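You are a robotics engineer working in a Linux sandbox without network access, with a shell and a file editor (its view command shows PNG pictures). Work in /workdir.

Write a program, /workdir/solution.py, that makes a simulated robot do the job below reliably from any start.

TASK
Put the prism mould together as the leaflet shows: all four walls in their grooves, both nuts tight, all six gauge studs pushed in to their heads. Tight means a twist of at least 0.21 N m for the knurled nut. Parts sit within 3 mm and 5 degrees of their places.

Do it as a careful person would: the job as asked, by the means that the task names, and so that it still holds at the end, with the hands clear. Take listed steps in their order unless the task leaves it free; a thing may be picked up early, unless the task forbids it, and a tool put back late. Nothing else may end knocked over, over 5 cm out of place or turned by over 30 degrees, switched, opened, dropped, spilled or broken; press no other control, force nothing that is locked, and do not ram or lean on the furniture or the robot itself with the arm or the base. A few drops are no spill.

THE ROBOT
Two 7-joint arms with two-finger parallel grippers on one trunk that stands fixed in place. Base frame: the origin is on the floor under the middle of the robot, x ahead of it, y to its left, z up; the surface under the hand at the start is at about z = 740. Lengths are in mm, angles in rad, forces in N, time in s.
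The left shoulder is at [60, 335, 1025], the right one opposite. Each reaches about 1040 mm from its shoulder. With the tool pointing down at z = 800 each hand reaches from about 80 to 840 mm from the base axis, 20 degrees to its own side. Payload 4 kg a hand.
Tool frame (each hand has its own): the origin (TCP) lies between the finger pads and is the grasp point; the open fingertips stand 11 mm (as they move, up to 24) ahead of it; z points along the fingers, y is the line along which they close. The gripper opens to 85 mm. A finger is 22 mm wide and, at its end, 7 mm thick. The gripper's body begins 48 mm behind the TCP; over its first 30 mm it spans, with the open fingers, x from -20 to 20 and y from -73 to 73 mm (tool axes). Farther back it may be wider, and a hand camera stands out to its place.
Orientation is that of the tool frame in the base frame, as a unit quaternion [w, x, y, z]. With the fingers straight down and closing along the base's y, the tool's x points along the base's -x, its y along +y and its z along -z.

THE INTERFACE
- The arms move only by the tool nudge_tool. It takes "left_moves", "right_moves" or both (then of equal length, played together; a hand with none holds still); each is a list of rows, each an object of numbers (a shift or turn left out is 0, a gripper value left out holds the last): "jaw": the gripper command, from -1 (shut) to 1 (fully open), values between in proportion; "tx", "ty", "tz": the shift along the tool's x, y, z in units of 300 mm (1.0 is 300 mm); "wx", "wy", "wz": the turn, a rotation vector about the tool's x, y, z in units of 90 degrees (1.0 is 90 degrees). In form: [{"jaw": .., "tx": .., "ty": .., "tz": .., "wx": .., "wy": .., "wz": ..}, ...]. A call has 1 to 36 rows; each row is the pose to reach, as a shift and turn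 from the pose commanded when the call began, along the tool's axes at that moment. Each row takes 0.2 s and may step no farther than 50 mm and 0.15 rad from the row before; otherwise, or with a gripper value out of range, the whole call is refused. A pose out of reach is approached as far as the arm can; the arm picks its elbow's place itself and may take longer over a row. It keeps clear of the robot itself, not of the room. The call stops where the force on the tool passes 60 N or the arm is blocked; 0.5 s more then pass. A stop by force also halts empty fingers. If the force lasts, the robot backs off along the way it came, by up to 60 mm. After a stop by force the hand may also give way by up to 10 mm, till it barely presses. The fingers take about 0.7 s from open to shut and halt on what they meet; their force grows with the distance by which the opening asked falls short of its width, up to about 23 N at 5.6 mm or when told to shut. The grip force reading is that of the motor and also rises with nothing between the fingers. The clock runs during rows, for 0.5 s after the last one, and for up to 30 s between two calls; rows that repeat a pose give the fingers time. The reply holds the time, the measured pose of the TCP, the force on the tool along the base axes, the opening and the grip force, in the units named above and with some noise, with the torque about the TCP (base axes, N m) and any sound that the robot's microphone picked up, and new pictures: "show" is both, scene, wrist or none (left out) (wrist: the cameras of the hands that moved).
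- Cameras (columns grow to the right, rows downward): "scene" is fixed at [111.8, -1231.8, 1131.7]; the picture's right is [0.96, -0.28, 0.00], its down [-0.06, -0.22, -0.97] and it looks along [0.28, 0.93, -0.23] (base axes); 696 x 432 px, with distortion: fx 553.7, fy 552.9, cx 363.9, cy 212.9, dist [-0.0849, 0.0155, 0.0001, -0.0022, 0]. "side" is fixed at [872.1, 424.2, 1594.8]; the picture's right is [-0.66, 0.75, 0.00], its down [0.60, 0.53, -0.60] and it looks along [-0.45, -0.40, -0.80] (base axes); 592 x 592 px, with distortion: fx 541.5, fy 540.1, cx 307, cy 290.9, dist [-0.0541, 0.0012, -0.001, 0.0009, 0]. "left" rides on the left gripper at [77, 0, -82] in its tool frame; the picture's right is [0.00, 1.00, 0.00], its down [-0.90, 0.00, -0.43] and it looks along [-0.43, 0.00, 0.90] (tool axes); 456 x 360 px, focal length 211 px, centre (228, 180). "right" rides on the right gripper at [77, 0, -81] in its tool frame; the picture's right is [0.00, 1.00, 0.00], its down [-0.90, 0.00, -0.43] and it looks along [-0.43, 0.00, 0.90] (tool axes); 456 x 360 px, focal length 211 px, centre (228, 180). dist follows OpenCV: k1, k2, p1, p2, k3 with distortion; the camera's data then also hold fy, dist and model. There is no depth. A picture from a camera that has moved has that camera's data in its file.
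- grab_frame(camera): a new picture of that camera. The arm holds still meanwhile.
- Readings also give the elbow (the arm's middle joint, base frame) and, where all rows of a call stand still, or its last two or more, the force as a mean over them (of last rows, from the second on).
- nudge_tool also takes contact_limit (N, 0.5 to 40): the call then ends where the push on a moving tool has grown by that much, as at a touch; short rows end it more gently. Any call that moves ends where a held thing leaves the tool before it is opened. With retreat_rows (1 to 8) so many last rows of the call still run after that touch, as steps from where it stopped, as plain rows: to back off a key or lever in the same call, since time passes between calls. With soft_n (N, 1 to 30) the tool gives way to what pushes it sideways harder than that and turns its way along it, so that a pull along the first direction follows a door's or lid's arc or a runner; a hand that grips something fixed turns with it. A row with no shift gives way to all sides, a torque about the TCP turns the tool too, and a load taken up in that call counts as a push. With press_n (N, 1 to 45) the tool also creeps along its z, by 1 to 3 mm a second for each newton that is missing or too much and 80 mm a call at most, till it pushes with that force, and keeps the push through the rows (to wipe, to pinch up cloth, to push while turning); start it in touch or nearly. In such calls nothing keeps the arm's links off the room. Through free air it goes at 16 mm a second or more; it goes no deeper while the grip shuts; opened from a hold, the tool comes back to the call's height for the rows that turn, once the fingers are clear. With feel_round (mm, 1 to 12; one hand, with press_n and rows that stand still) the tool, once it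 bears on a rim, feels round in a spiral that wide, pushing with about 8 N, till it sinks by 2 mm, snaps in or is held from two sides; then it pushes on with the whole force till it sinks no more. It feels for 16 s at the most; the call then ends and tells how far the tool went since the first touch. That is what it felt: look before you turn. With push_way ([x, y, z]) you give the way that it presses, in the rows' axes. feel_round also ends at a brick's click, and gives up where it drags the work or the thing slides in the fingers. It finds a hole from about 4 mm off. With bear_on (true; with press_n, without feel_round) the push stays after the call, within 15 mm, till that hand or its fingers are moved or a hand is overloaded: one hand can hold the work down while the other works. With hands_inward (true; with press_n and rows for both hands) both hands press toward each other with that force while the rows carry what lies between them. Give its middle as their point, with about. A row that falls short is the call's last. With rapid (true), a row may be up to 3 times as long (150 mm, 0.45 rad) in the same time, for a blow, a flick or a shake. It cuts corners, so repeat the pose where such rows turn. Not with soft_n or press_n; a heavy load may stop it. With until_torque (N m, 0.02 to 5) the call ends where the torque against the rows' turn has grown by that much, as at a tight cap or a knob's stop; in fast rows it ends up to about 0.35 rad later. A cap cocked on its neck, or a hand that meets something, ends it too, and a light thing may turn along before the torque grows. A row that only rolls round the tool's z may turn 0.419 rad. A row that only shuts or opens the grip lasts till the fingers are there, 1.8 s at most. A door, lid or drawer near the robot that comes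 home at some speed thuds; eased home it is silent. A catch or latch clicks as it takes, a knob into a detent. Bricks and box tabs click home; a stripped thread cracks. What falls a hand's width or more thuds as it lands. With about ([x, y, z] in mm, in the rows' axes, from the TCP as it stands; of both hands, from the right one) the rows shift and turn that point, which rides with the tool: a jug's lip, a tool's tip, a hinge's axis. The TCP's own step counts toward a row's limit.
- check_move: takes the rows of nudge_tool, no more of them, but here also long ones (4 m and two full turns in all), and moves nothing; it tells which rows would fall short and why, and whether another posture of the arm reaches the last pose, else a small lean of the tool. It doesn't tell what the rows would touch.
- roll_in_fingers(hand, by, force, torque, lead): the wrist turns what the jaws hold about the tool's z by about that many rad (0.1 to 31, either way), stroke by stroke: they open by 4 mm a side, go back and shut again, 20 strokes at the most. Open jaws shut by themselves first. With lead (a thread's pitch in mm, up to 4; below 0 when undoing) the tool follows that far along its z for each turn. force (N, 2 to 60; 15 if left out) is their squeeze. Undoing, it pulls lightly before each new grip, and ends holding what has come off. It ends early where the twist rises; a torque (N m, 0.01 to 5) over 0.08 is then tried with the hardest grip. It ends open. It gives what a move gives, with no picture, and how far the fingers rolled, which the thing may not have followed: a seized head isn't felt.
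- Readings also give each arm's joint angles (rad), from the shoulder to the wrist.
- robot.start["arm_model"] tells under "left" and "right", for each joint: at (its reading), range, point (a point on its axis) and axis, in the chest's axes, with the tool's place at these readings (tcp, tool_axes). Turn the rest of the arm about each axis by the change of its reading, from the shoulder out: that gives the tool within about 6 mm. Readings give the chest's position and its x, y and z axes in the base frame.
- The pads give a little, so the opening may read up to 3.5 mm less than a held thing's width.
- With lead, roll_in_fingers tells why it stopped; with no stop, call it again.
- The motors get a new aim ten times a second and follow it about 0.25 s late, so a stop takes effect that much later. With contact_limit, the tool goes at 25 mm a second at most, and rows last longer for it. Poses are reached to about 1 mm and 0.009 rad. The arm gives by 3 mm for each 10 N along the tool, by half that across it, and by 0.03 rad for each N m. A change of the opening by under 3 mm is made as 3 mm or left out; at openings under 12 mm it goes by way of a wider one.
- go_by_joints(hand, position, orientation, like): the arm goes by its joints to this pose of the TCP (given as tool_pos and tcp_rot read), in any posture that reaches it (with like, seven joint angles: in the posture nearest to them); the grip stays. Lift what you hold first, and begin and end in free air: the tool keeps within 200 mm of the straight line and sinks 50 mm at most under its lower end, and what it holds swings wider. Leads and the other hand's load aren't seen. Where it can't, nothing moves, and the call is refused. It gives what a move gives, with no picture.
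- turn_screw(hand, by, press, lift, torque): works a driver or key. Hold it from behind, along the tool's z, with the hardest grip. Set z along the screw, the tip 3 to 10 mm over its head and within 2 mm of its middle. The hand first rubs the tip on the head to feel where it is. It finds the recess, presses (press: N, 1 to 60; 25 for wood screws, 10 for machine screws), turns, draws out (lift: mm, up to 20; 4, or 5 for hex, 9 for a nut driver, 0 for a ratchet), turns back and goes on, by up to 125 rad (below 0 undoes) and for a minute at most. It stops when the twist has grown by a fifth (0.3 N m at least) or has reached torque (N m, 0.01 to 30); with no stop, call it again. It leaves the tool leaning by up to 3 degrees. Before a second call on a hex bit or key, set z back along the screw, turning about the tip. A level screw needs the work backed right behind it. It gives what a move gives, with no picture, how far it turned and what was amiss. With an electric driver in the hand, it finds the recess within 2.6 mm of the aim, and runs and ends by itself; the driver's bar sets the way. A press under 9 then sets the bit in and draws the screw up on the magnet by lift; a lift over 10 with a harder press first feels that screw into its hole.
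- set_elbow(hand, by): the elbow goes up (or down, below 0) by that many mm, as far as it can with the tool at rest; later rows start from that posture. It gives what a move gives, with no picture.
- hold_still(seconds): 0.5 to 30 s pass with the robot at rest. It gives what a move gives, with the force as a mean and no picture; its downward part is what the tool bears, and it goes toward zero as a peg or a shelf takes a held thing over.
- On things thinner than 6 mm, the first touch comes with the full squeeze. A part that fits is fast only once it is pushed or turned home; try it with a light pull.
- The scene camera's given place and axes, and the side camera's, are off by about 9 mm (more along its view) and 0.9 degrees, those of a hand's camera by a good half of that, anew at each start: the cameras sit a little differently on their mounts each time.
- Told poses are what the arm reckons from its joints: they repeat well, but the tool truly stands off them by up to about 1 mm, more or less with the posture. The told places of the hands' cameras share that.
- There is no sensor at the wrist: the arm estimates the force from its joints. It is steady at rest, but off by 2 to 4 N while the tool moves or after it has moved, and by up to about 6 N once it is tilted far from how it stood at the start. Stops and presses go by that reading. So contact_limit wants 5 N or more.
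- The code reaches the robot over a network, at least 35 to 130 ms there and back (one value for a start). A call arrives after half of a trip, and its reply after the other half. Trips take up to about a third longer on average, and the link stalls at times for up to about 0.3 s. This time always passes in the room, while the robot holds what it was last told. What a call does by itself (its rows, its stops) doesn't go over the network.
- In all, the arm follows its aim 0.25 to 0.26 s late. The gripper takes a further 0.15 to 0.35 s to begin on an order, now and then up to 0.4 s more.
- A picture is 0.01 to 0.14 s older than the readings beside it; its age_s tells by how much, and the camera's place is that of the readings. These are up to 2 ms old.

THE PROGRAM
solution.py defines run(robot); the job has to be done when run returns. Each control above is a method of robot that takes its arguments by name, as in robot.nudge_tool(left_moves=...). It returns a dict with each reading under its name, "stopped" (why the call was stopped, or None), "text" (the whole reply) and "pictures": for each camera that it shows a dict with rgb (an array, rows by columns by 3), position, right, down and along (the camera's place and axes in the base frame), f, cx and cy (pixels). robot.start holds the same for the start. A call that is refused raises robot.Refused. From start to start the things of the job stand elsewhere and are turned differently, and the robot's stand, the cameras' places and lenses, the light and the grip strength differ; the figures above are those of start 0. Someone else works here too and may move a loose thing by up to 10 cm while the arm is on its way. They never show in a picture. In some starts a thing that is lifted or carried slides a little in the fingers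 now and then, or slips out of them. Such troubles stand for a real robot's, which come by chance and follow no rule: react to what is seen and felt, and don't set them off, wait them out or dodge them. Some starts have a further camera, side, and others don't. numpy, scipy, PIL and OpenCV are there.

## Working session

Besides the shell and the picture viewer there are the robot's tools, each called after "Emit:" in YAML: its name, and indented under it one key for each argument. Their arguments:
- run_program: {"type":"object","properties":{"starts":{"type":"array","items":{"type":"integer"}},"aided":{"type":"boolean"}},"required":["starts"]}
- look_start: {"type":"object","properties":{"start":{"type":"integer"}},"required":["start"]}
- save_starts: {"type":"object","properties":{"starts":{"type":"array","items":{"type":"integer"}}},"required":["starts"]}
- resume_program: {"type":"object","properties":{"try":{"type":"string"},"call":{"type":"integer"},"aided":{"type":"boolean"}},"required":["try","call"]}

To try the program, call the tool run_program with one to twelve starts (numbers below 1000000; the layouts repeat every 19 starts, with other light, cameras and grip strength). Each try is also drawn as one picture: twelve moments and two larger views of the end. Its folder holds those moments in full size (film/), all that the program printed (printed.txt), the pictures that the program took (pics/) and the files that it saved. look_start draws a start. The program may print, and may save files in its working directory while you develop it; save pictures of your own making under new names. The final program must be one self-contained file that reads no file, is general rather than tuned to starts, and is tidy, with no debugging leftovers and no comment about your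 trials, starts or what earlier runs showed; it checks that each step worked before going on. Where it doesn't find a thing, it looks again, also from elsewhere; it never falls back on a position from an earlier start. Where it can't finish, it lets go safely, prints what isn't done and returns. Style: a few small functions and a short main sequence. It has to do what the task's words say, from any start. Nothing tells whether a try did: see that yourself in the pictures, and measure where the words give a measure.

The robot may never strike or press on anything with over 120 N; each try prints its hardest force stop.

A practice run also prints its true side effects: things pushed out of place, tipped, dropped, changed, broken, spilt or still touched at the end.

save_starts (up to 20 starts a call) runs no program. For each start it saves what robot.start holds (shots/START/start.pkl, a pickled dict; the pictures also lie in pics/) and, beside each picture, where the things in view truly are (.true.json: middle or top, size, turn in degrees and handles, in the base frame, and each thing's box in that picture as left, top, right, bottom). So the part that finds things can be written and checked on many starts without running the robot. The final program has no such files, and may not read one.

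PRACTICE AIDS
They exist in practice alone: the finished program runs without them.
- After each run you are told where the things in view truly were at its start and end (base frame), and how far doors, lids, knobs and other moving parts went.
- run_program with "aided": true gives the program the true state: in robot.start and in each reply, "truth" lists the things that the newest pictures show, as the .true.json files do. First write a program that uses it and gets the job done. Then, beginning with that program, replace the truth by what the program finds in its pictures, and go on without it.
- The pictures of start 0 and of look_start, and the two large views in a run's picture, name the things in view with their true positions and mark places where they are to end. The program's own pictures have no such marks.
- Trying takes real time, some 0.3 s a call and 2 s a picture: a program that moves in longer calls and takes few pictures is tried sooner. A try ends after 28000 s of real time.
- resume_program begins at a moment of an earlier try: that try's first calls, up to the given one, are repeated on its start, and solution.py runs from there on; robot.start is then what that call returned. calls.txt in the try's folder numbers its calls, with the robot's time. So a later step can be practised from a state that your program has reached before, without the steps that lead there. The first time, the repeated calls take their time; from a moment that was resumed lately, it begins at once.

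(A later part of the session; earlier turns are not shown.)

```bash
cd /workdir; cat src/g_assemble.py; for f in log res t_all t_wall; do echo "#### $f"; cat dev/$f.py; done; cat dev/resume.txt
```

```text
# ---------------------------------------------------------------- assembling

PLATE_PLAY = np.array([-0.35, -0.15, 0])
PUSH = {PLATE: 12, WALL: 18, NUT: 7, STUD: 18}
SEAT_PLAY = {PLATE: spread((0.4, 0.4, 2), (0.2, 1, 0.2)), WALL: spread((0.5, 0.4, 2), (0.3, 1, 0.2)),
             NUT: spread((0.5, 0.5, 2), (1, 1, 0)), STUD: spread((2, 0.4, 0.4), (20, 1, 1))}


class Place:
    """Where a part belongs on the base, the way out of there, and how far out it meets each hole.
    The detour tells how the part is borne aside at each distance on its way in."""

    def __init__(self, bench, shape, seat, out, mouths, detour=lambda distance: np.eye(4)):
        self.bench, self.shape, self.mouths, self.detour = bench, shape, mouths, detour
        self.seat = self.local = seat
        self.out, self.part = np.array(out, float), None

    @property
    def pose(self):
        return self.bench.base.pose @ self.local

    def short_by(self, distance, offset=(0, 0, 0)):
        return self.bench.base.pose @ self.detour(distance) @ shift(*self.out * distance + offset) @ self.local

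    def gaps(self, part):
        """How far each end of the part still stands out."""
        ends = part.shape.boxes[0] * (0.9 * (part.shape in BARS), 0, 0)
        return (apply(inv(self.bench.base.pose) @ part.pose, ends) - apply(self.local, ends)) @ self.out


def away_from_nut(side, distance):
    """A nut overhangs the outer groove beside it, so a plate is borne away from it as far as the pins allow."""
    return shift(*side[:3, :3] @ unit(PLATE_PLAY) * np.interp(distance, (8, 13), (2.2, 0)))


def round_nut(x, distance):
    """An outer wall leans away from the nut as far as its grooves allow."""
    sign, lean = int(x / 75), np.interp(distance, (0, 5, 20, 26, 29), (0, 1.5, 3, 4.6, 6.5))
    return shift(x - 0.4 * sign, 0.4 * sign, 36) @ turn("y", -sign * lean) @ shift(-x, 0, -36)


def leaflet_places(bench):
    """The places in the leaflet's order."""
    sides, up = (np.eye(4), turn("z", 180)), (0, 0, 1)
    plates = [side @ shift(0, -88, 20) @ shift(*PLATE_PLAY) for side in sides]
    return ([Place(bench, PLATE, plate, up, (55, 20), partial(away_from_nut, plate)) for plate in plates]
            + [Place(bench, NUT, side @ shift(92, -88, 49.7), up, (15,)) for side in sides]
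            + [Place(bench, WALL, shift(x, 0, 20) @ turn("z", 90), up, (40,), partial(round_nut, x)) for x in GROOVES]
            + [Place(bench, STUD, plate @ shift(x, -18, 0) @ turn("z", 90), -plate[:3, 1], (25,))
               for plate in plates for x in GAUGE_HOLES])


def observe(hand, place, views, new=None):
    """Look at the held part and the mould together; tells how far the part still has to go."""
    new = new or [hand.look()]
    see_held(place.bench, hand, new)
    views[:] = views[:3] + new
    if see_mould(place.bench, views) < 0.5:
        raise Trouble("the mould is no longer where it was")
    print("   off", fmt(inv(place.pose) @ hand.held.pose), "gap", place.gaps(hand.held))
    return place.gaps(hand.held).max()


def feed(hand, place, start, end, limit, sway=0.0):
    """Bring the part along its way; with a sway it circles a little, so that it finds its hole."""
    across = np.array([1.0, 0, 0])
    distances = np.linspace(start, end, 30 if sway else 2 + int(abs(end - start) / 2))
    path = []
    for k, distance in enumerate(distances):
        radius = sway * (0.35 + 0.65 * abs(np.sin(0.37 * k))) * (2 < k < 29)
        offset = radius * (np.cos(k) * across + np.sin(k) * np.cross(place.out, across))
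        path.append(hand.within_reach(place.short_by(distance, offset) @ hand.grip))
    return hand.follow(between(hand.aim, path[0], 4, 0.03) + path[1:], contact_limit=limit)


def insert(bench, hand, place):
    """Take the held part into its place as far as it slides."""
    shape, views, clear = place.shape, [], max(place.mouths[0] + 6, 58 * (place.shape is WALL))
    travel(bench, hand, raised(hand, place.short_by(clear + 3) @ hand.grip))
    observe(hand, place, views, side_views(bench, hand, (32, -32, 0)))
    hand.move(hand.within_reach(place.short_by(clear) @ hand.grip), 5, contact_limit=10)
    gap = observe(hand, place, views)
    depth = 10 if shape is WALL else 6
    for mouth in place.mouths:
        for sway in (0.9 * (shape in (PLATE, NUT)), 1.5, 2.2, 3.0, None):
            if sway is None:
                feed(hand, place, gap, clear, 25)
                raise Trouble(f"the {shape.name} does not find its way in")
            print("attempt", mouth, sway)
            feed(hand, place, gap, mouth + 2.5, 10)
            feed(hand, place, mouth + 2.5, mouth - depth, 12, sway)
            gap = observe(hand, place, views)
            if gap < mouth - 0.62 * depth:
                break
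    feed(hand, place, gap, -3, PUSH[shape])
    observe(hand, place, views)


def tighten(hand):
    """Run the held nut down and twist it tight."""
    for force, torque, by in [(15, 0.23, 31.0)] * 6:
        hand.reply = hand.robot.roll_in_fingers(hand=hand.side, by=by, force=force, torque=torque, lead=1.0)
        if "twist" in (hand.reply["stopped"] or ""):
            break
    else:
        raise Trouble("the nut does not come tight")
    hand.reply = hand.robot.roll_in_fingers(hand=hand.side, by=2.0, force=30, torque=0.3, lead=1.0)
    hand.aim = hand.pose


def see_seated(place, part, views):
    """How far the part stands out of its place in these pictures; infinite if it is not there."""
    share = fit([part], views, SEAT_PLAY[part.shape], about=part.pose, others=place.bench.things, reaches=(6, 3, 2, 1.3))
    print("seated", share, fmt(inv(place.pose) @ part.pose), place.gaps(part))
    return place.gaps(part).max() if share > 0.35 else np.inf


def check(bench, hand, place, part):
    hand.move(raised(hand, hand.aim), 15, opening=FULL_OPENING)
    views = side_views(bench, hand, (45, -45, 0))
    part.pose = place.short_by(max(0, place.gaps(part).mean()))
    see_mould(bench, views)
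    return see_seated(place, part, views)


def press(bench, hand, place, part):
    """Push the end that stands out with the shut fingertips."""
    if part.shape is STUD:
        touch = shift(-21 - 20 * max(0, -hand.grip[0, 2]), 0, -3)
    else:
        touch = shift((-58, 58)[place.gaps(part).argmax()], 0, 20)
    tool = touch @ frame(hand.grip[:3, :3]) @ shift(z=-fingertip(0))
    hand.set_opening(0)
    hand.move(raised(hand, place.short_by(place.gaps(part).max() + 6) @ tool), 15)
    if hand.move(hand.within_reach(place.short_by(place.gaps(part).max() + 6) @ tool), 5, contact_limit=10):
        hand.move(place.short_by(-8) @ tool, 1.5, contact_limit=30)
        part.pose = place.short_by(0)
    hand.move(hand.within_reach(shift(*bench.base.pose[:3, :3] @ place.out * 6) @ hand.aim), 5)
    hand.move(raised(hand, hand.aim), 15)


def fill(bench, place):
    """Fetch a part, put it in its place and see that it sits."""
    while True:
        direct, (part, hand, approach, goal) = plan(bench, place)
        print("==", part.shape.name, hand.side, direct, part.at, split_turn(part.pose @ approach)[1] / DEG)
        pick(bench, hand, part, approach)
        if direct:
            break
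        set_down(bench, hand, goal)
    place.local = inv(bench.base.pose) @ goal
    insert(bench, hand, place)
    if place.shape is NUT:
        tighten(hand)
    let_go(hand)
    for _ in range(3):
        if check(bench, hand, place, part) < 1.6 or place.shape is NUT:
            break
        press(bench, hand, place, part)
    part.pose, part.placed, place.part = place.pose, True, part


def recover(bench, attempt):
    """Put down what is held and look at everything again."""
    for hand in bench.hands:
        if hand.held:
            spots = free_spots(bench, hand.held, hand.pose[:2, 3])
            set_down(bench, hand, next(spot for spot in spots if effort(bench, hand, hand.held, spot @ hand.grip, 20) < 5))
        elif hand.pose[2, 3] < OVER_ALL + 20:
            let_go(hand)
    look_round(bench, (0, 25, -25)[attempt % 3])
#### log
import pickle,traceback
np.set_printoptions(precision=2,suppress=True,linewidth=200)
_log=open("dbg.txt","w")
_state=dict(n=0,t=0,calls=0)
def print(*a): _log.write("%4d %6.1f "%(_state['calls'],_state['t'])+" ".join(("%.2f"%x if isinstance(x,float) else str(x)) for x in a)+"\n");_log.flush()
_views=open('views.pkl','wb')
_view=Hand.view
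def _logged_view(self):
    pickle.dump(dict(side=self.side,mount=self.mount,cal=self.calibrated,held=self.held and self.held.shape.name,grip=self.grip,
      things=[(t.shape.name,t.pose,t.placed) for t in _state['bench'].things] if 'bench' in _state else [],
      reply={k:v for k,v in self.reply.items() if k not in('pictures','arm_model','truth')},picture=self.reply['pictures'][self.side]),_views);_views.flush()
    print('  view',_state['n'],self.side);_state['n']+=1
    return _view(self)
Hand.view=_logged_view
_binit=Bench.__init__
class _Spy:
    def __init__(s,robot): s._r=robot;s.start=robot.start;s.Refused=robot.Refused
    def __getattr__(s,name):
        f=getattr(s._r,name)
        def g(**k):
            r=f(**k);_state['calls']+=1;_state['t']=r.get('time',0)
            extra=[l for l in r['text'].split('\n') if l and not l.startswith(('left_','right_','chest','time','Pictures','truth','left joints','right joints'))]
            if r.get('stopped') or name!='nudge_tool' or any(x in k for x in('contact_limit','press_n','soft_n')) or any('ound' in l for l in extra):
                side=k.get('hand') or ('left' if 'left_moves' in k else 'right')
                print('  >',name,{a:b for a,b in k.items() if 'moves' not in a},np.array(r[side+'_tool_pos']),'F',np.array(r[side+'_ft_force']),'M',np.array(r[side+'_moment']),r[side+'_grip_width'],' / '.join(extra)[:110])
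            return r
        return g
def _init(self,robot):
    pickle.dump({k:v for k,v in robot.start.items() if k not in('pictures','truth')},open('start.pkl','wb'))
    _binit(self,_Spy(robot));_state['bench']=self
Bench.__init__=_init
def dump_bench(bench,name):
    pickle.dump(dict(calls=_state['calls'],things=[(t.shape.name,t.pose,t.placed) for t in bench.things],hands={h.side:(h.mount,h.offsets,h.first_view.table_colours) for h in bench.hands}),open(name,'wb'))
def fmt(P):
    v=twist_of(P);return '['+' '.join('%.2f'%a for a in v[:3])+' | '+' '.join('%.2f'%a for a in v[3:]/DEG)+']'
#### res
import glob,os
def _entries(path):
    f=open(path,'rb');E=[]
    while True:
        try: E.append(pickle.load(f))
        except (EOFError,pickle.UnpicklingError): return E
def restore(robot):
    """Rebuild the bench from the logged run in which this moment occurs."""
    S={s.name:s for s in(BASE,PLATE,WALL,NUT,STUD,LEAFLET)};t=robot.start['time']
    for run in open('/workdir/dev/resume.txt').read().split():
        E=_entries(f'/workdir/runs/{run}/views.pkl')
        hit=[i for i,e in enumerate(E) if abs(e['reply']['time']-t)<.6 and all(norm(np.subtract(e['reply'][s+'_tool_pos'],robot.start[s+'_tool_pos']))<1.5 for s in('left','right'))]
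        if hit: break
    i=hit[-1];now=robot.start;real=robot
    class R: pass
    r=R();r.Refused=robot.Refused;r.start=pickle.load(open(f'/workdir/runs/{run}/start.pkl','rb'));r.start['pictures']={e['side']:e['picture'] for e in E[:2]}
    bench=Bench(r);spy=bench.robot;spy._r=real;H={h.side:h for h in bench.hands};_state['t']=t
    for e in E:
        if e['cal']: H[e['side']].mount=e['mount'];H[e['side']].calibrated=True
    views=[h.first_view for h in bench.hands]
    keep=[k for k in range(2,i+1) if k<18 or k>i-8]
    after=E[min(i+1,len(E)-1)]
    for n,p,pl in after['things']: th=Thing(S[n],p);th.placed=pl;bench.things.append(th)
    for k in keep:
        e=E[k];h=H[e['side']];h.reply=dict(e['reply'],pictures={e['side']:e['picture']});v=h.view()
        if k<18: views.append(v)
    bench.overviews=views
    for h in bench.hands: h.reply=now;h.aim=h.pose
    e=E[i]
    if e['held']:
        h=H[e['side']];h.grip=after['grip'] if after['held'] else e['grip'];P=h.pose@inv(h.grip)
        h.gripped_at=h.opening;h.held=min(bench.loose(S[e['held']]),key=lambda th:norm(th.at-P[:3,3]))
    places=leaflet_places(bench)
    for pl in places:
        for th in bench.mould:
            if th.shape is pl.shape and norm(th.at-pl.pose[:3,3])<5: pl.part=th
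    print('restored',run,i,[bool(p.part) for p in places])
    return bench,places
#### t_all
def work(bench,places):
    troubles=0
    for place in places:
        while not place.part:
            try: fill(bench,place)
            except Trouble as e:
                print('TROUBLE',e);troubles+=1
                if troubles>4: raise
                recover(bench,troubles)
    for hand in bench.hands: take_over(bench,hand)
    print('ALL DONE')
def run(robot):
    try:
        if robot.start['time']>1: bench,places=restore(robot)
        else:
            bench=Bench(robot);survey(bench);places=leaflet_places(bench)
        work(bench,places)
    except Exception: print(traceback.format_exc())
#### t_wall
def run(robot):
    try:
        bench,places=restore(robot)
        for place in places[4:8:3]:
            fill(bench,place)
    except Exception: print(traceback.format_exc())
012_start7 012_start0 012_start14 008_start4 008_start3 008_start14
```

```bash
cd /workdir; tail -12 solution.py; sed -n 200,210p runs/012_start7/calls.txt
```

```text
        for th in bench.mould:
            if th.shape is pl.shape and norm(th.at-pl.pose[:3,3])<5: pl.part=th
    print('restored',run,i,[bool(p.part) for p in places])
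    return bench,places


def run(robot):
    try:
        bench,places=restore(robot)
        for place in places[4:8:3]:
            fill(bench,place)
    except Exception: print(traceback.format_exc())
200 799.6 s nudge_tool
201 801.4 s nudge_tool
202 802.1 s nudge_tool
203 804.2 s nudge_tool
204 805.0 s nudge_tool
205 806.5 s nudge_tool
206 807.3 s nudge_tool
207 809.3 s nudge_tool
208 812.3 s nudge_tool
209 813.1 s nudge_tool
210 815.8 s nudge_tool
```

Emit:
resume_program:
  try: "012_start7"
  call: 206

```text
start 7: the program ran to its end; ended at 1007 s after 113 calls; force stops 0; side effects: none; picture: runs/013_start7/film.png
truly, at the start (base frame, mm): mould base middle [649.0, -2.0, 774.0], turned 9.0 degrees; end plate middle [470.0, -44.0, 760.0], turned -168.0 degrees; end plate middle [532.0, 166.0, 760.0], turned 87.0 degrees; mould wall middle [421.0, 286.0, 766.0], turned -87.0 degrees; mould wall middle [471.0, 289.0, 766.0], turned -87.0 degrees; mould wall middle [521.0, 292.0, 766.0], turned -87.0 degrees; mould wall middle [773.0, 313.0, 760.0], turned -102.0 degrees; gauge stud middle [437.0, -284.0, 747.0], turned -116.0 degrees; gauge stud middle [660.0, -206.0, 747.0], turned -54.0 degrees; gauge stud middle [504.0, -286.0, 747.0], turned -126.0 degrees; gauge stud middle [559.0, -268.0, 747.0], turned -75.0 degrees; gauge stud middle [644.0, -371.0, 747.0], turned -73.0 degrees; gauge stud middle [552.0, -399.0, 747.0], turned -113.0 degrees; knurled nut middle [716.0, -350.0, 747.0], turned -4.0 degrees; knurled nut middle [433.0, -227.0, 747.0], turned -103.0 degrees; wooden holder middle [496.0, 290.0, 748.0], turned -87.0 degrees
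truly, at the end (base frame, mm): mould base middle [649.0, -2.0, 774.0], turned 9.0 degrees; end plate middle [562.0, -15.0, 774.0], turned -171.0 degrees; end plate middle [736.0, 11.0, 774.0], turned 9.0 degrees; mould wall middle [638.0, 72.0, 774.0], turned 8.0 degrees; mould wall middle [663.0, -76.0, 794.0], turned -171.0 degrees; mould wall middle [521.0, 291.0, 766.0], turned -87.0 degrees; mould wall middle [773.0, 313.0, 760.0], turned -102.0 degrees; gauge stud middle [437.0, -284.0, 747.0], turned -116.0 degrees; gauge stud middle [660.0, -206.0, 747.0], turned -54.0 degrees; gauge stud middle [504.0, -286.0, 747.0], turned -126.0 degrees; gauge stud middle [559.0, -268.0, 747.0], turned -75.0 degrees; gauge stud middle [644.0, -371.0, 747.0], turned -73.0 degrees; gauge stud middle [552.0, -399.0, 747.0], turned -113.0 degrees; knurled nut middle [576.0, -106.0, 801.0], turned 177.0 degrees; knurled nut middle [722.0, 102.0, 801.0], turned -72.0 degrees; leaflet middle [934.0, 61.0, 873.0], turned -87.0 degrees
```

```bash
cd /workdir; cat runs/013_start7/dbg.txt | cut -c1-220 | grep -v "  view"
```

```text
   0  807.3 restored 012_start7 63 [True, True, True, True, False, False, False, False, False, False, False, False, False, False]
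   0  807.3 plan wall 1.02 inf
   0  807.3 == wall left True [421.77 284.91 765.72] [-0. -0. -0.]
   8  819.7 close look 0.89 [0.42 0.30 -0.01 | -0.00 0.00 -0.07]
  11  828.0   > nudge_tool {'contact_limit': 10} [420.6 293.2 796.4] F [-1.3 -0.5  0.8] M [ 0.36 -0.31 -0.21] 24.40 
  12  829.4 gripped 9.90 28.5 [-0.08 -0.07 -0.09 | 0.04 -0.02 -0.07]
  13  830.1 held 0.70 [0.77 0.15 -0.01 | -0.00 0.00 0.30] 9.90 [-0.6 -0.4  0.9]
  22  845.2 held 0.89 [-0.61 0.28 -1.02 | -0.01 0.35 -0.20] 9.90 [ 0.1 -0.9 -4.8]
  22  845.2 mould 0.92 [-0.05 0.45 -0.15 | -0.08 0.04 -0.02] [650.01  -2.13 752.73]
  22  845.2    off [1.04 5.17 70.06 | -6.42 0.06 0.03] gap [70.14 69.98]
  23  847.2   > nudge_tool {'contact_limit': 10} [632.6  62.1 861.5] F [ 0.6 -3.4 -3.1] M [ 0.69  0.07 -0.23] 9.90 
  24  848.0 held 0.83 [-0.12 0.24 1.08 | -0.00 -1.25 -0.23] 9.90 [ 1.  -3.2 -3.3]
  24  848.0 mould 0.93 [0.04 -0.07 -0.15 | -0.05 -0.02 -0.00] [649.95  -2.19 752.58]
  24  848.0    off [-0.01 5.31 58.51 | -6.43 0.13 0.03] gap [58.68 58.34]
  24  848.0 attempt 40 0.00
  25  851.2   > nudge_tool {'contact_limit': 10} [631.6  63.7 844.7] F [ 0.  -0.2 -3.5] M [ 0.29 -0.16 -0.18] 9.90 
  26  853.4   > nudge_tool {'contact_limit': 12} [631.6  65.9 835.6] F [ 0.8 -0.6  3.4] M [ 0.31  0.15 -0.23] 9.90 
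  27  854.1 held 0.89 [-0.58 0.19 -1.15 | -0.00 0.72 -0.21] 9.90 [ 1.9 -0.2  4.2]
  27  854.1 mould 0.92 [0.05 0.05 -0.05 | -0.05 0.03 -0.01] [650.01  -2.22 752.53]
  27  854.1    off [0.27 1.63 32.25 | -6.58 -0.30 -0.03] gap [31.85 32.65]
  28  859.2   > nudge_tool {'contact_limit': 18} [630.7  70.2 804.8] F [-3.   0.3  7.8] M [ 0.65 -0.25 -0.32] 9.90 
  29  860.0 held 0.90 [-1.15 0.18 -0.31 | -0.00 0.64 -0.21] 9.90 [-2.8  0.2  7. ]
  29  860.0 mould 0.91 [-0.01 -0.01 0.01 | 0.04 -0.01 -0.01] [650.    -2.22 752.54]
  29  860.0    off [0.38 0.24 1.04 | -0.14 0.01 -0.08] gap [1.06 1.03]
  38  875.0 mould 0.86 [0.26 0.13 0.08 | 0.02 0.05 0.03] [650.17  -2.45 752.62]
  38  875.0 seated 0.97 [0.25 0.28 -0.18 | -0.39 0.19 -0.24] [ 0.07 -0.42]
  38  875.0 plan wall 2.87 inf
  38  875.0 == wall right True [471.58 287.67 765.69] [13.98  0.83  0.  ]
  48  894.3 close look 0.89 [-2.57 -1.02 0.27 | 0.00 -0.00 0.05]
  51  902.5   > nudge_tool {'contact_limit': 10} [471.4 278.7 794.9] F [-1.8 -1.1 -0.1] M [ 0.08 -0.26  0.19] 23.50 
  52  904.0 gripped 9.90 28.6 [0.17 -0.28 0.54 | -0.14 0.16 0.04]
  53  904.8 held 0.88 [0.24 0.17 -0.00 | -0.00 -0.00 -0.08] 9.90 [-1.8 -1.   0.1]
  62  919.7 held 0.87 [-0.02 0.08 -0.81 | -0.00 0.84 0.18] 9.90 [-1.1  0.1 -3.6]
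  62  919.7 mould 0.92 [-1.45 -1.29 1.82 | 0.18 0.10 0.00] [648.67  -1.21 754.45]
  62  919.7    off [-0.94 -3.83 68.02 | 6.60 -0.33 0.02] gap [67.59 68.45]
  63  921.7   > nudge_tool {'contact_limit': 10} [650.1 -69.4 860.7] F [-1.5  0.9 -3.6] M [-0.11 -0.09  0.13] 9.90 
  64  922.5 held 0.84 [-0.18 0.07 -0.74 | -0.00 0.87 0.16] 9.90 [-1.4  0.9 -3.7]
  64  922.5 mould 0.91 [0.04 -0.02 -0.00 | 0.01 0.03 -0.00] [648.66  -1.25 754.45]
  64  922.5    off [-0.69 -5.05 57.95 | 6.63 -0.32 0.02] gap [57.52 58.37]
  64  922.5 attempt 40 0.00
  65  925.5   > nudge_tool {'contact_limit': 10} [650.2 -71.4 844.9] F [-2.3 -1.7 -3.4] M [ 0.25 -0.14  0.15] 9.90 
  66  927.7   > nudge_tool {'contact_limit': 12} [649.7 -72.1 838.5] F [-3.9 -2.4  6.3] M [-0.02 -0.27  0.31] 9.90 
  67  928.4 held 0.89 [-0.72 0.02 -0.33 | -0.00 1.54 0.20] 9.90 [-3.8 -2.3  6.4]
  67  928.4 mould 0.91 [-0.03 0.02 0.05 | -0.00 -0.03 -0.01] [648.67  -1.23 754.49]
  67  928.4    off [-0.32 -2.73 35.47 | 6.28 0.78 0.10] gap [36.49 34.45]
  67  928.4 attempt 40 1.50
  68  930.7   > nudge_tool {'contact_limit': 10} [650.5 -71.6 840.1] F [-2.4 -0.1 -5. ] M [-0.06 -0.38  0.03] 9.90 
  69  937.5   > nudge_tool {'contact_limit': 12} [649.9 -72.8 837.9] F [-1.5 -2.4  0.5] M [0.23 0.04 0.11] 9.90 stopped in row 31 (right hand): the force on the tool changed by as much as was asked; the commanded pose no
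  70  938.2 held 0.84 [-0.57 -0.10 0.21 | 0.00 1.03 0.14] 9.90 [-1.2 -2.2 -2.2]
  70  938.2 mould 0.91 [-0.02 0.04 -0.03 | -0.00 -0.00 0.00] [648.71  -1.2  754.47]
  70  938.2    off [-0.27 -2.12 34.60 | 5.97 0.13 -0.22] gap [34.79 34.42]
  70  938.2 attempt 40 2.20
  71  940.5   > nudge_tool {'contact_limit': 10} [650.2 -70.8 845.1] F [-4.  -1.3 -5.8] M [ 0.15 -0.59  0.12] 9.90 
  72  947.1   > nudge_tool {'contact_limit': 12} [650.8 -72.3 834.1] F [-0.8 -2.5 -1.6] M [ 0.14 -0.43  0.09] 9.90 
  73  947.8 held 0.84 [-1.13 0.09 -0.10 | -0.00 1.44 0.10] 9.90 [-0.3 -2.5 -0.9]
  73  947.8 mould 0.91 [0.01 -0.02 0.03 | 0.00 -0.00 -0.00] [648.69  -1.22 754.5 ]
  73  947.8    off [-1.21 -2.01 31.14 | 6.64 0.49 -0.21] gap [31.81 30.48]
  74  952.0   > nudge_tool {'contact_limit': 18} [650.3 -76.9 821.7] F [-2.6 -0.3 -1.2] M [ 0.01 -0.18  0.13] 9.90 stopped in row 15 (right hand): the force on the tool changed by as much as was asked; the commanded pose
  75  952.7 held 0.69 [-0.68 -0.07 0.89 | 0.00 0.90 -0.01] 9.90 [-2.5 -0.4 -2.7]
  75  952.7 mould 0.90 [-0.05 -0.07 -0.11 | -0.02 0.02 0.00] [648.62  -1.17 754.39]
  75  952.7    off [-0.04 -0.13 18.56 | 1.84 0.06 -0.24] gap [18.65 18.48]
  84  965.3 mould 0.88 [0.03 0.02 0.13 | 0.01 -0.08 -0.05] [648.65  -1.2  754.52]
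  84  965.3 seated 0.49 [-0.57 0.33 17.83 | 2.79 3.10 -0.31] [21.93 13.73]
  87  971.4   > nudge_tool {'contact_limit': 10} [711.6 -61.5 852.5] F [-2.4 -1.4  4.1] M [-0.09 -0.2  -0.06] 0.00 stopped in row 4 (right hand): the force on the tool changed by as much as was asked; the commanded pose 
  96  982.4 mould 0.84 [-0.02 0.16 -0.31 | -0.02 0.01 0.00] [648.8   -1.16 754.21]
  96  982.4 seated 0.39 [-0.12 -0.05 17.66 | 2.80 1.25 0.15] [19.3  16.02]
  99  987.5   > nudge_tool {'contact_limit': 10} [711.4 -62.2 852.3] F [-2.  -1.3  3.5] M [ 0.01 -0.15 -0.02] 0.00 stopped in row 4 (right hand): the force on the tool changed by as much as was asked; the commanded pose 
 108  998.6 mould 0.83 [-0.03 -0.01 0.03 | 0.02 -0.04 0.02] [648.79  -1.13 754.24]
 108  998.6 seated 0.38 [-0.68 1.09 16.82 | 2.56 0.38 -0.26] [17.33 16.32]
 111 1004.4   > nudge_tool {'contact_limit': 10} [711.3 -63.7 852.5] F [-2.6 -0.3  4.3] M [-0.12  0.08 -0.17] 0.00 stopped in row 5 (right hand): the force on the tool changed by as much as was asked; the commanded pose 
```

```bash
cd /workdir; grep -n "view" runs/013_start7/dbg.txt | awk '{print $2,$3,$5,$6}' | tr '\n' ';'; cat dev/m.py; cat dev/rd.py
```

```text
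0 0.0 0 right;0 0.0 1 left;0 807.3 2 right;0 807.3 3 right;0 807.3 4 right;0 807.3 5 right;0 807.3 6 right;0 807.3 7 right;0 807.3 8 right;0 807.3 9 right;0 807.3 10 left;0 807.3 11 left;0 807.3 12 left;0 807.3 13 left;0 807.3 14 left;0 807.3 15 left;0 807.3 16 left;0 807.3 17 left;0 807.3 18 left;0 807.3 19 left;0 807.3 20 left;0 807.3 21 left;0 807.3 22 left;0 807.3 23 left;0 807.3 24 left;0 807.3 25 left;4 815.0 26 left;6 817.5 27 left;8 819.7 28 left;13 830.1 29 left;18 840.6 30 left;20 843.1 31 left;22 845.2 32 left;24 848.0 33 left;27 854.1 34 left;29 860.0 35 left;34 870.0 36 left;36 872.7 37 left;38 875.0 38 left;44 889.5 39 right;46 892.2 40 right;48 894.3 41 right;53 904.8 42 right;58 914.9 43 right;60 917.6 44 right;62 919.7 45 right;64 922.5 46 right;67 928.4 47 right;70 938.2 48 right;73 947.8 49 right;75 952.7 50 right;80 960.2 51 right;82 963.0 52 right;84 965.3 53 right;92 977.3 54 right;94 980.1 55 right;96 982.4 56 right;104 993.6 57 right;106 996.3 58 right;108 998.6 59 right;from rd import *
# python3 m.py cols scale RUN:idx[d][@x0,y0,x1,y1] ...
cols=int(sys.argv[1]);sc=float(sys.argv[2]);ims=[];RR={}
for a in sys.argv[3:]:
    run,a=a.split(':');R=RR.setdefault(run,None) or Run(run);RR[run]=R
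    a,*crop=a.split('@');crop=[int(c) for c in crop[0].split(',')] if crop else [0,0,456,360]
    if a.endswith('d'):
        i=int(a[:-1]);T=R.things(min(i+1,len(R.E)-1));v=R.view(i)
        if R.E[i]['held']:
            j=min(i+1,len(R.E)-1);g=R.E[j]['grip'] if R.E[j]['held'] else R.E[i]['grip'];P=v.tool@inv(g)
            min([t for t in T if t.shape.name==R.E[i]['held'] and not t.placed],key=lambda t:norm(t.at-P[:3,3])).pose=P
        im=draw(v,[t for t in T if t.shape is not LEAFLET],4,T)[crop[1]*4:crop[3]*4,crop[0]*4:crop[2]*4]
        im=cv2.resize(im,None,fx=sc/4,fy=sc/4,interpolation=cv2.INTER_AREA)
    else: im=cv2.resize(R.E[int(a)]['picture']['rgb'][crop[1]:crop[3],crop[0]:crop[2],::-1].copy(),None,fx=sc,fy=sc,interpolation=cv2.INTER_CUBIC)
    cv2.putText(im,run[-7:]+':'+a,(5,15),0,.5,(0,0,255),1);ims.append(im)
sheet(ims,cols,'/workdir/view/a.png')
from off import *
SH={s.name:s for s in(BASE,PLATE,WALL,NUT,STUD,LEAFLET)}
def entries(run):
    f=open(f'/workdir/runs/{run}/views.pkl','rb');E=[]
    while True:
        try: E.append(pickle.load(f))
        except (EOFError,pickle.UnpicklingError): break
    return E
class Run:
    def __init__(s,run):
        s.E=entries(run);r=Rb();r.start=pickle.load(open(f'/workdir/runs/{run}/start.pkl','rb'));r.start['pictures']={e['side']:e['picture'] for e in s.E[:2]}
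        s.H={k:Hand(r,k) for k in('left','right')}
        for e in s.E:
            if e['cal']: s.H[e['side']].mount=e['mount'];s.H[e['side']].calibrated=True
    def view(s,i):
        e=s.E[i];h=s.H[e['side']];h.reply=dict(e['reply'],pictures={e['side']:e['picture']});return h.view()
    def things(s,i):
        out=[]
        for n,p,pl in s.E[i]['things']: t=Thing(SH[n],p);t.placed=pl;out.append(t)
        return out
    def raw(s,i):
        im=s.E[i]['picture']['rgb'][...,::-1].copy();cv2.putText(im,str(i),(5,15),0,.5,(0,0,255),1);return im
if __name__=='__main__':
    R=Run(sys.argv[1]);cols=int(sys.argv[2]);sc=float(sys.argv[3]);ims=[]
    for a in sys.argv[4:]:
        if a.endswith('d'):
            i=int(a[:-1]);T=R.things(min(i+1,len(R.E)-1));v=R.view(i)
            if R.E[i]['held']:
                j=min(i+1,len(R.E)-1);g=R.E[j]['grip'] if R.E[j]['held'] else R.E[i]['grip'];P=v.tool@inv(g)
                min([t for t in T if t.shape.name==R.E[i]['held'] and not t.placed],key=lambda t:norm(t.at-P[:3,3])).pose=P
            ims.append(cv2.resize(draw(v,[t for t in T if t.shape is not LEAFLET],3,T),None,fx=sc/3,fy=sc/3,interpolation=cv2.INTER_AREA))
        else: ims.append(cv2.resize(R.raw(int(a)),None,fx=sc,fy=sc,interpolation=cv2.INTER_CUBIC))
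    sheet(ims,cols,'/workdir/view/a.png')
```

View /workdir/runs/013_start7/film.png

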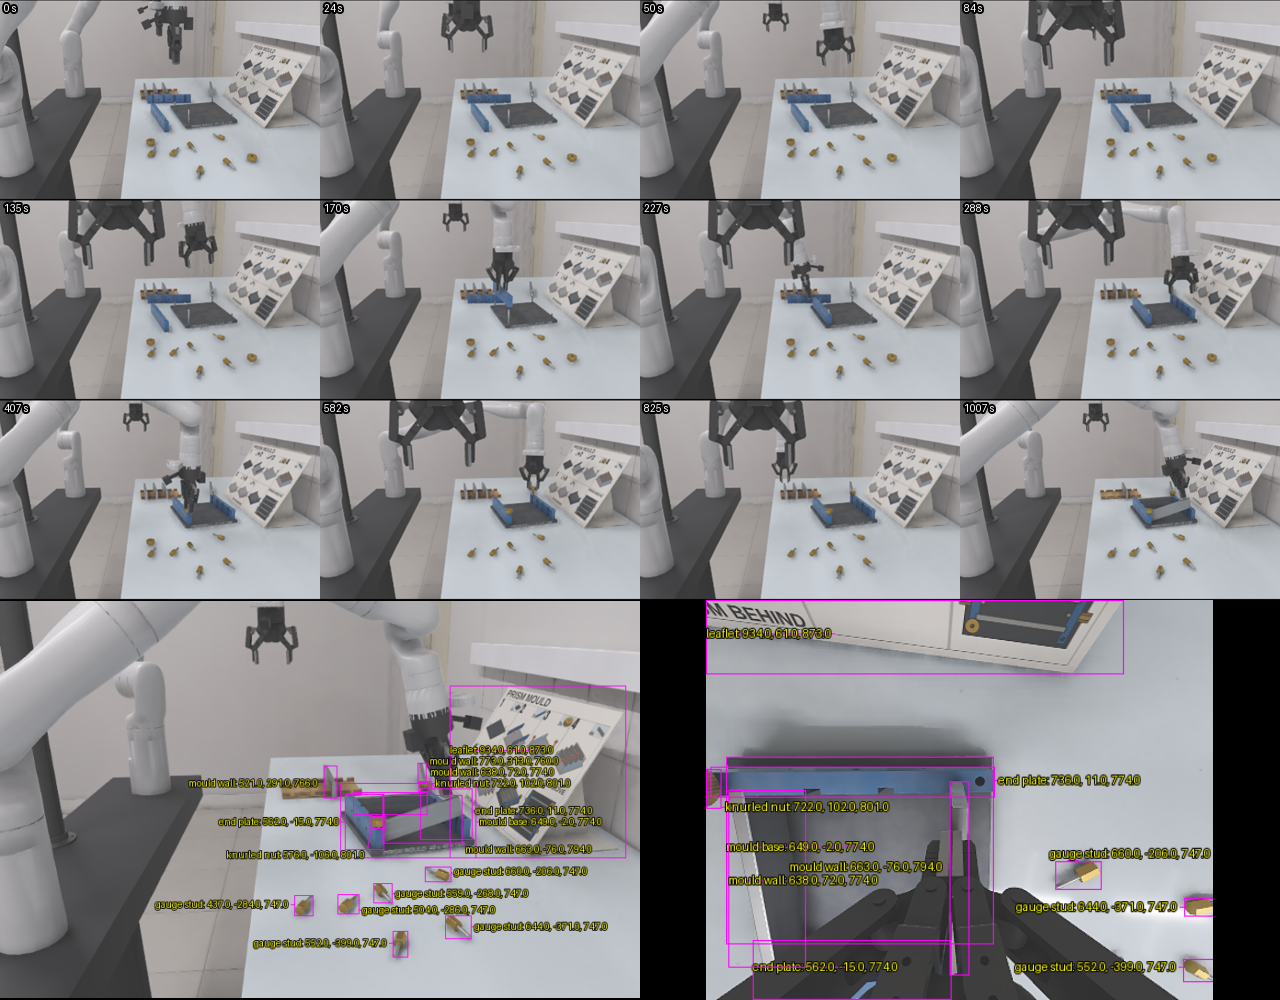

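```bash
cd /workdir/dev; python3 m.py 3 2 013_start7:46d@110,20,350,260 013_start7:47d@110,20,350,260 013_start7:48d@110,20,350,260 013_start7:49d@110,20,350,260 013_start7:50d@110,20,350,260 013_start7:51@110,20,350,260
```

```text
(no output)
```

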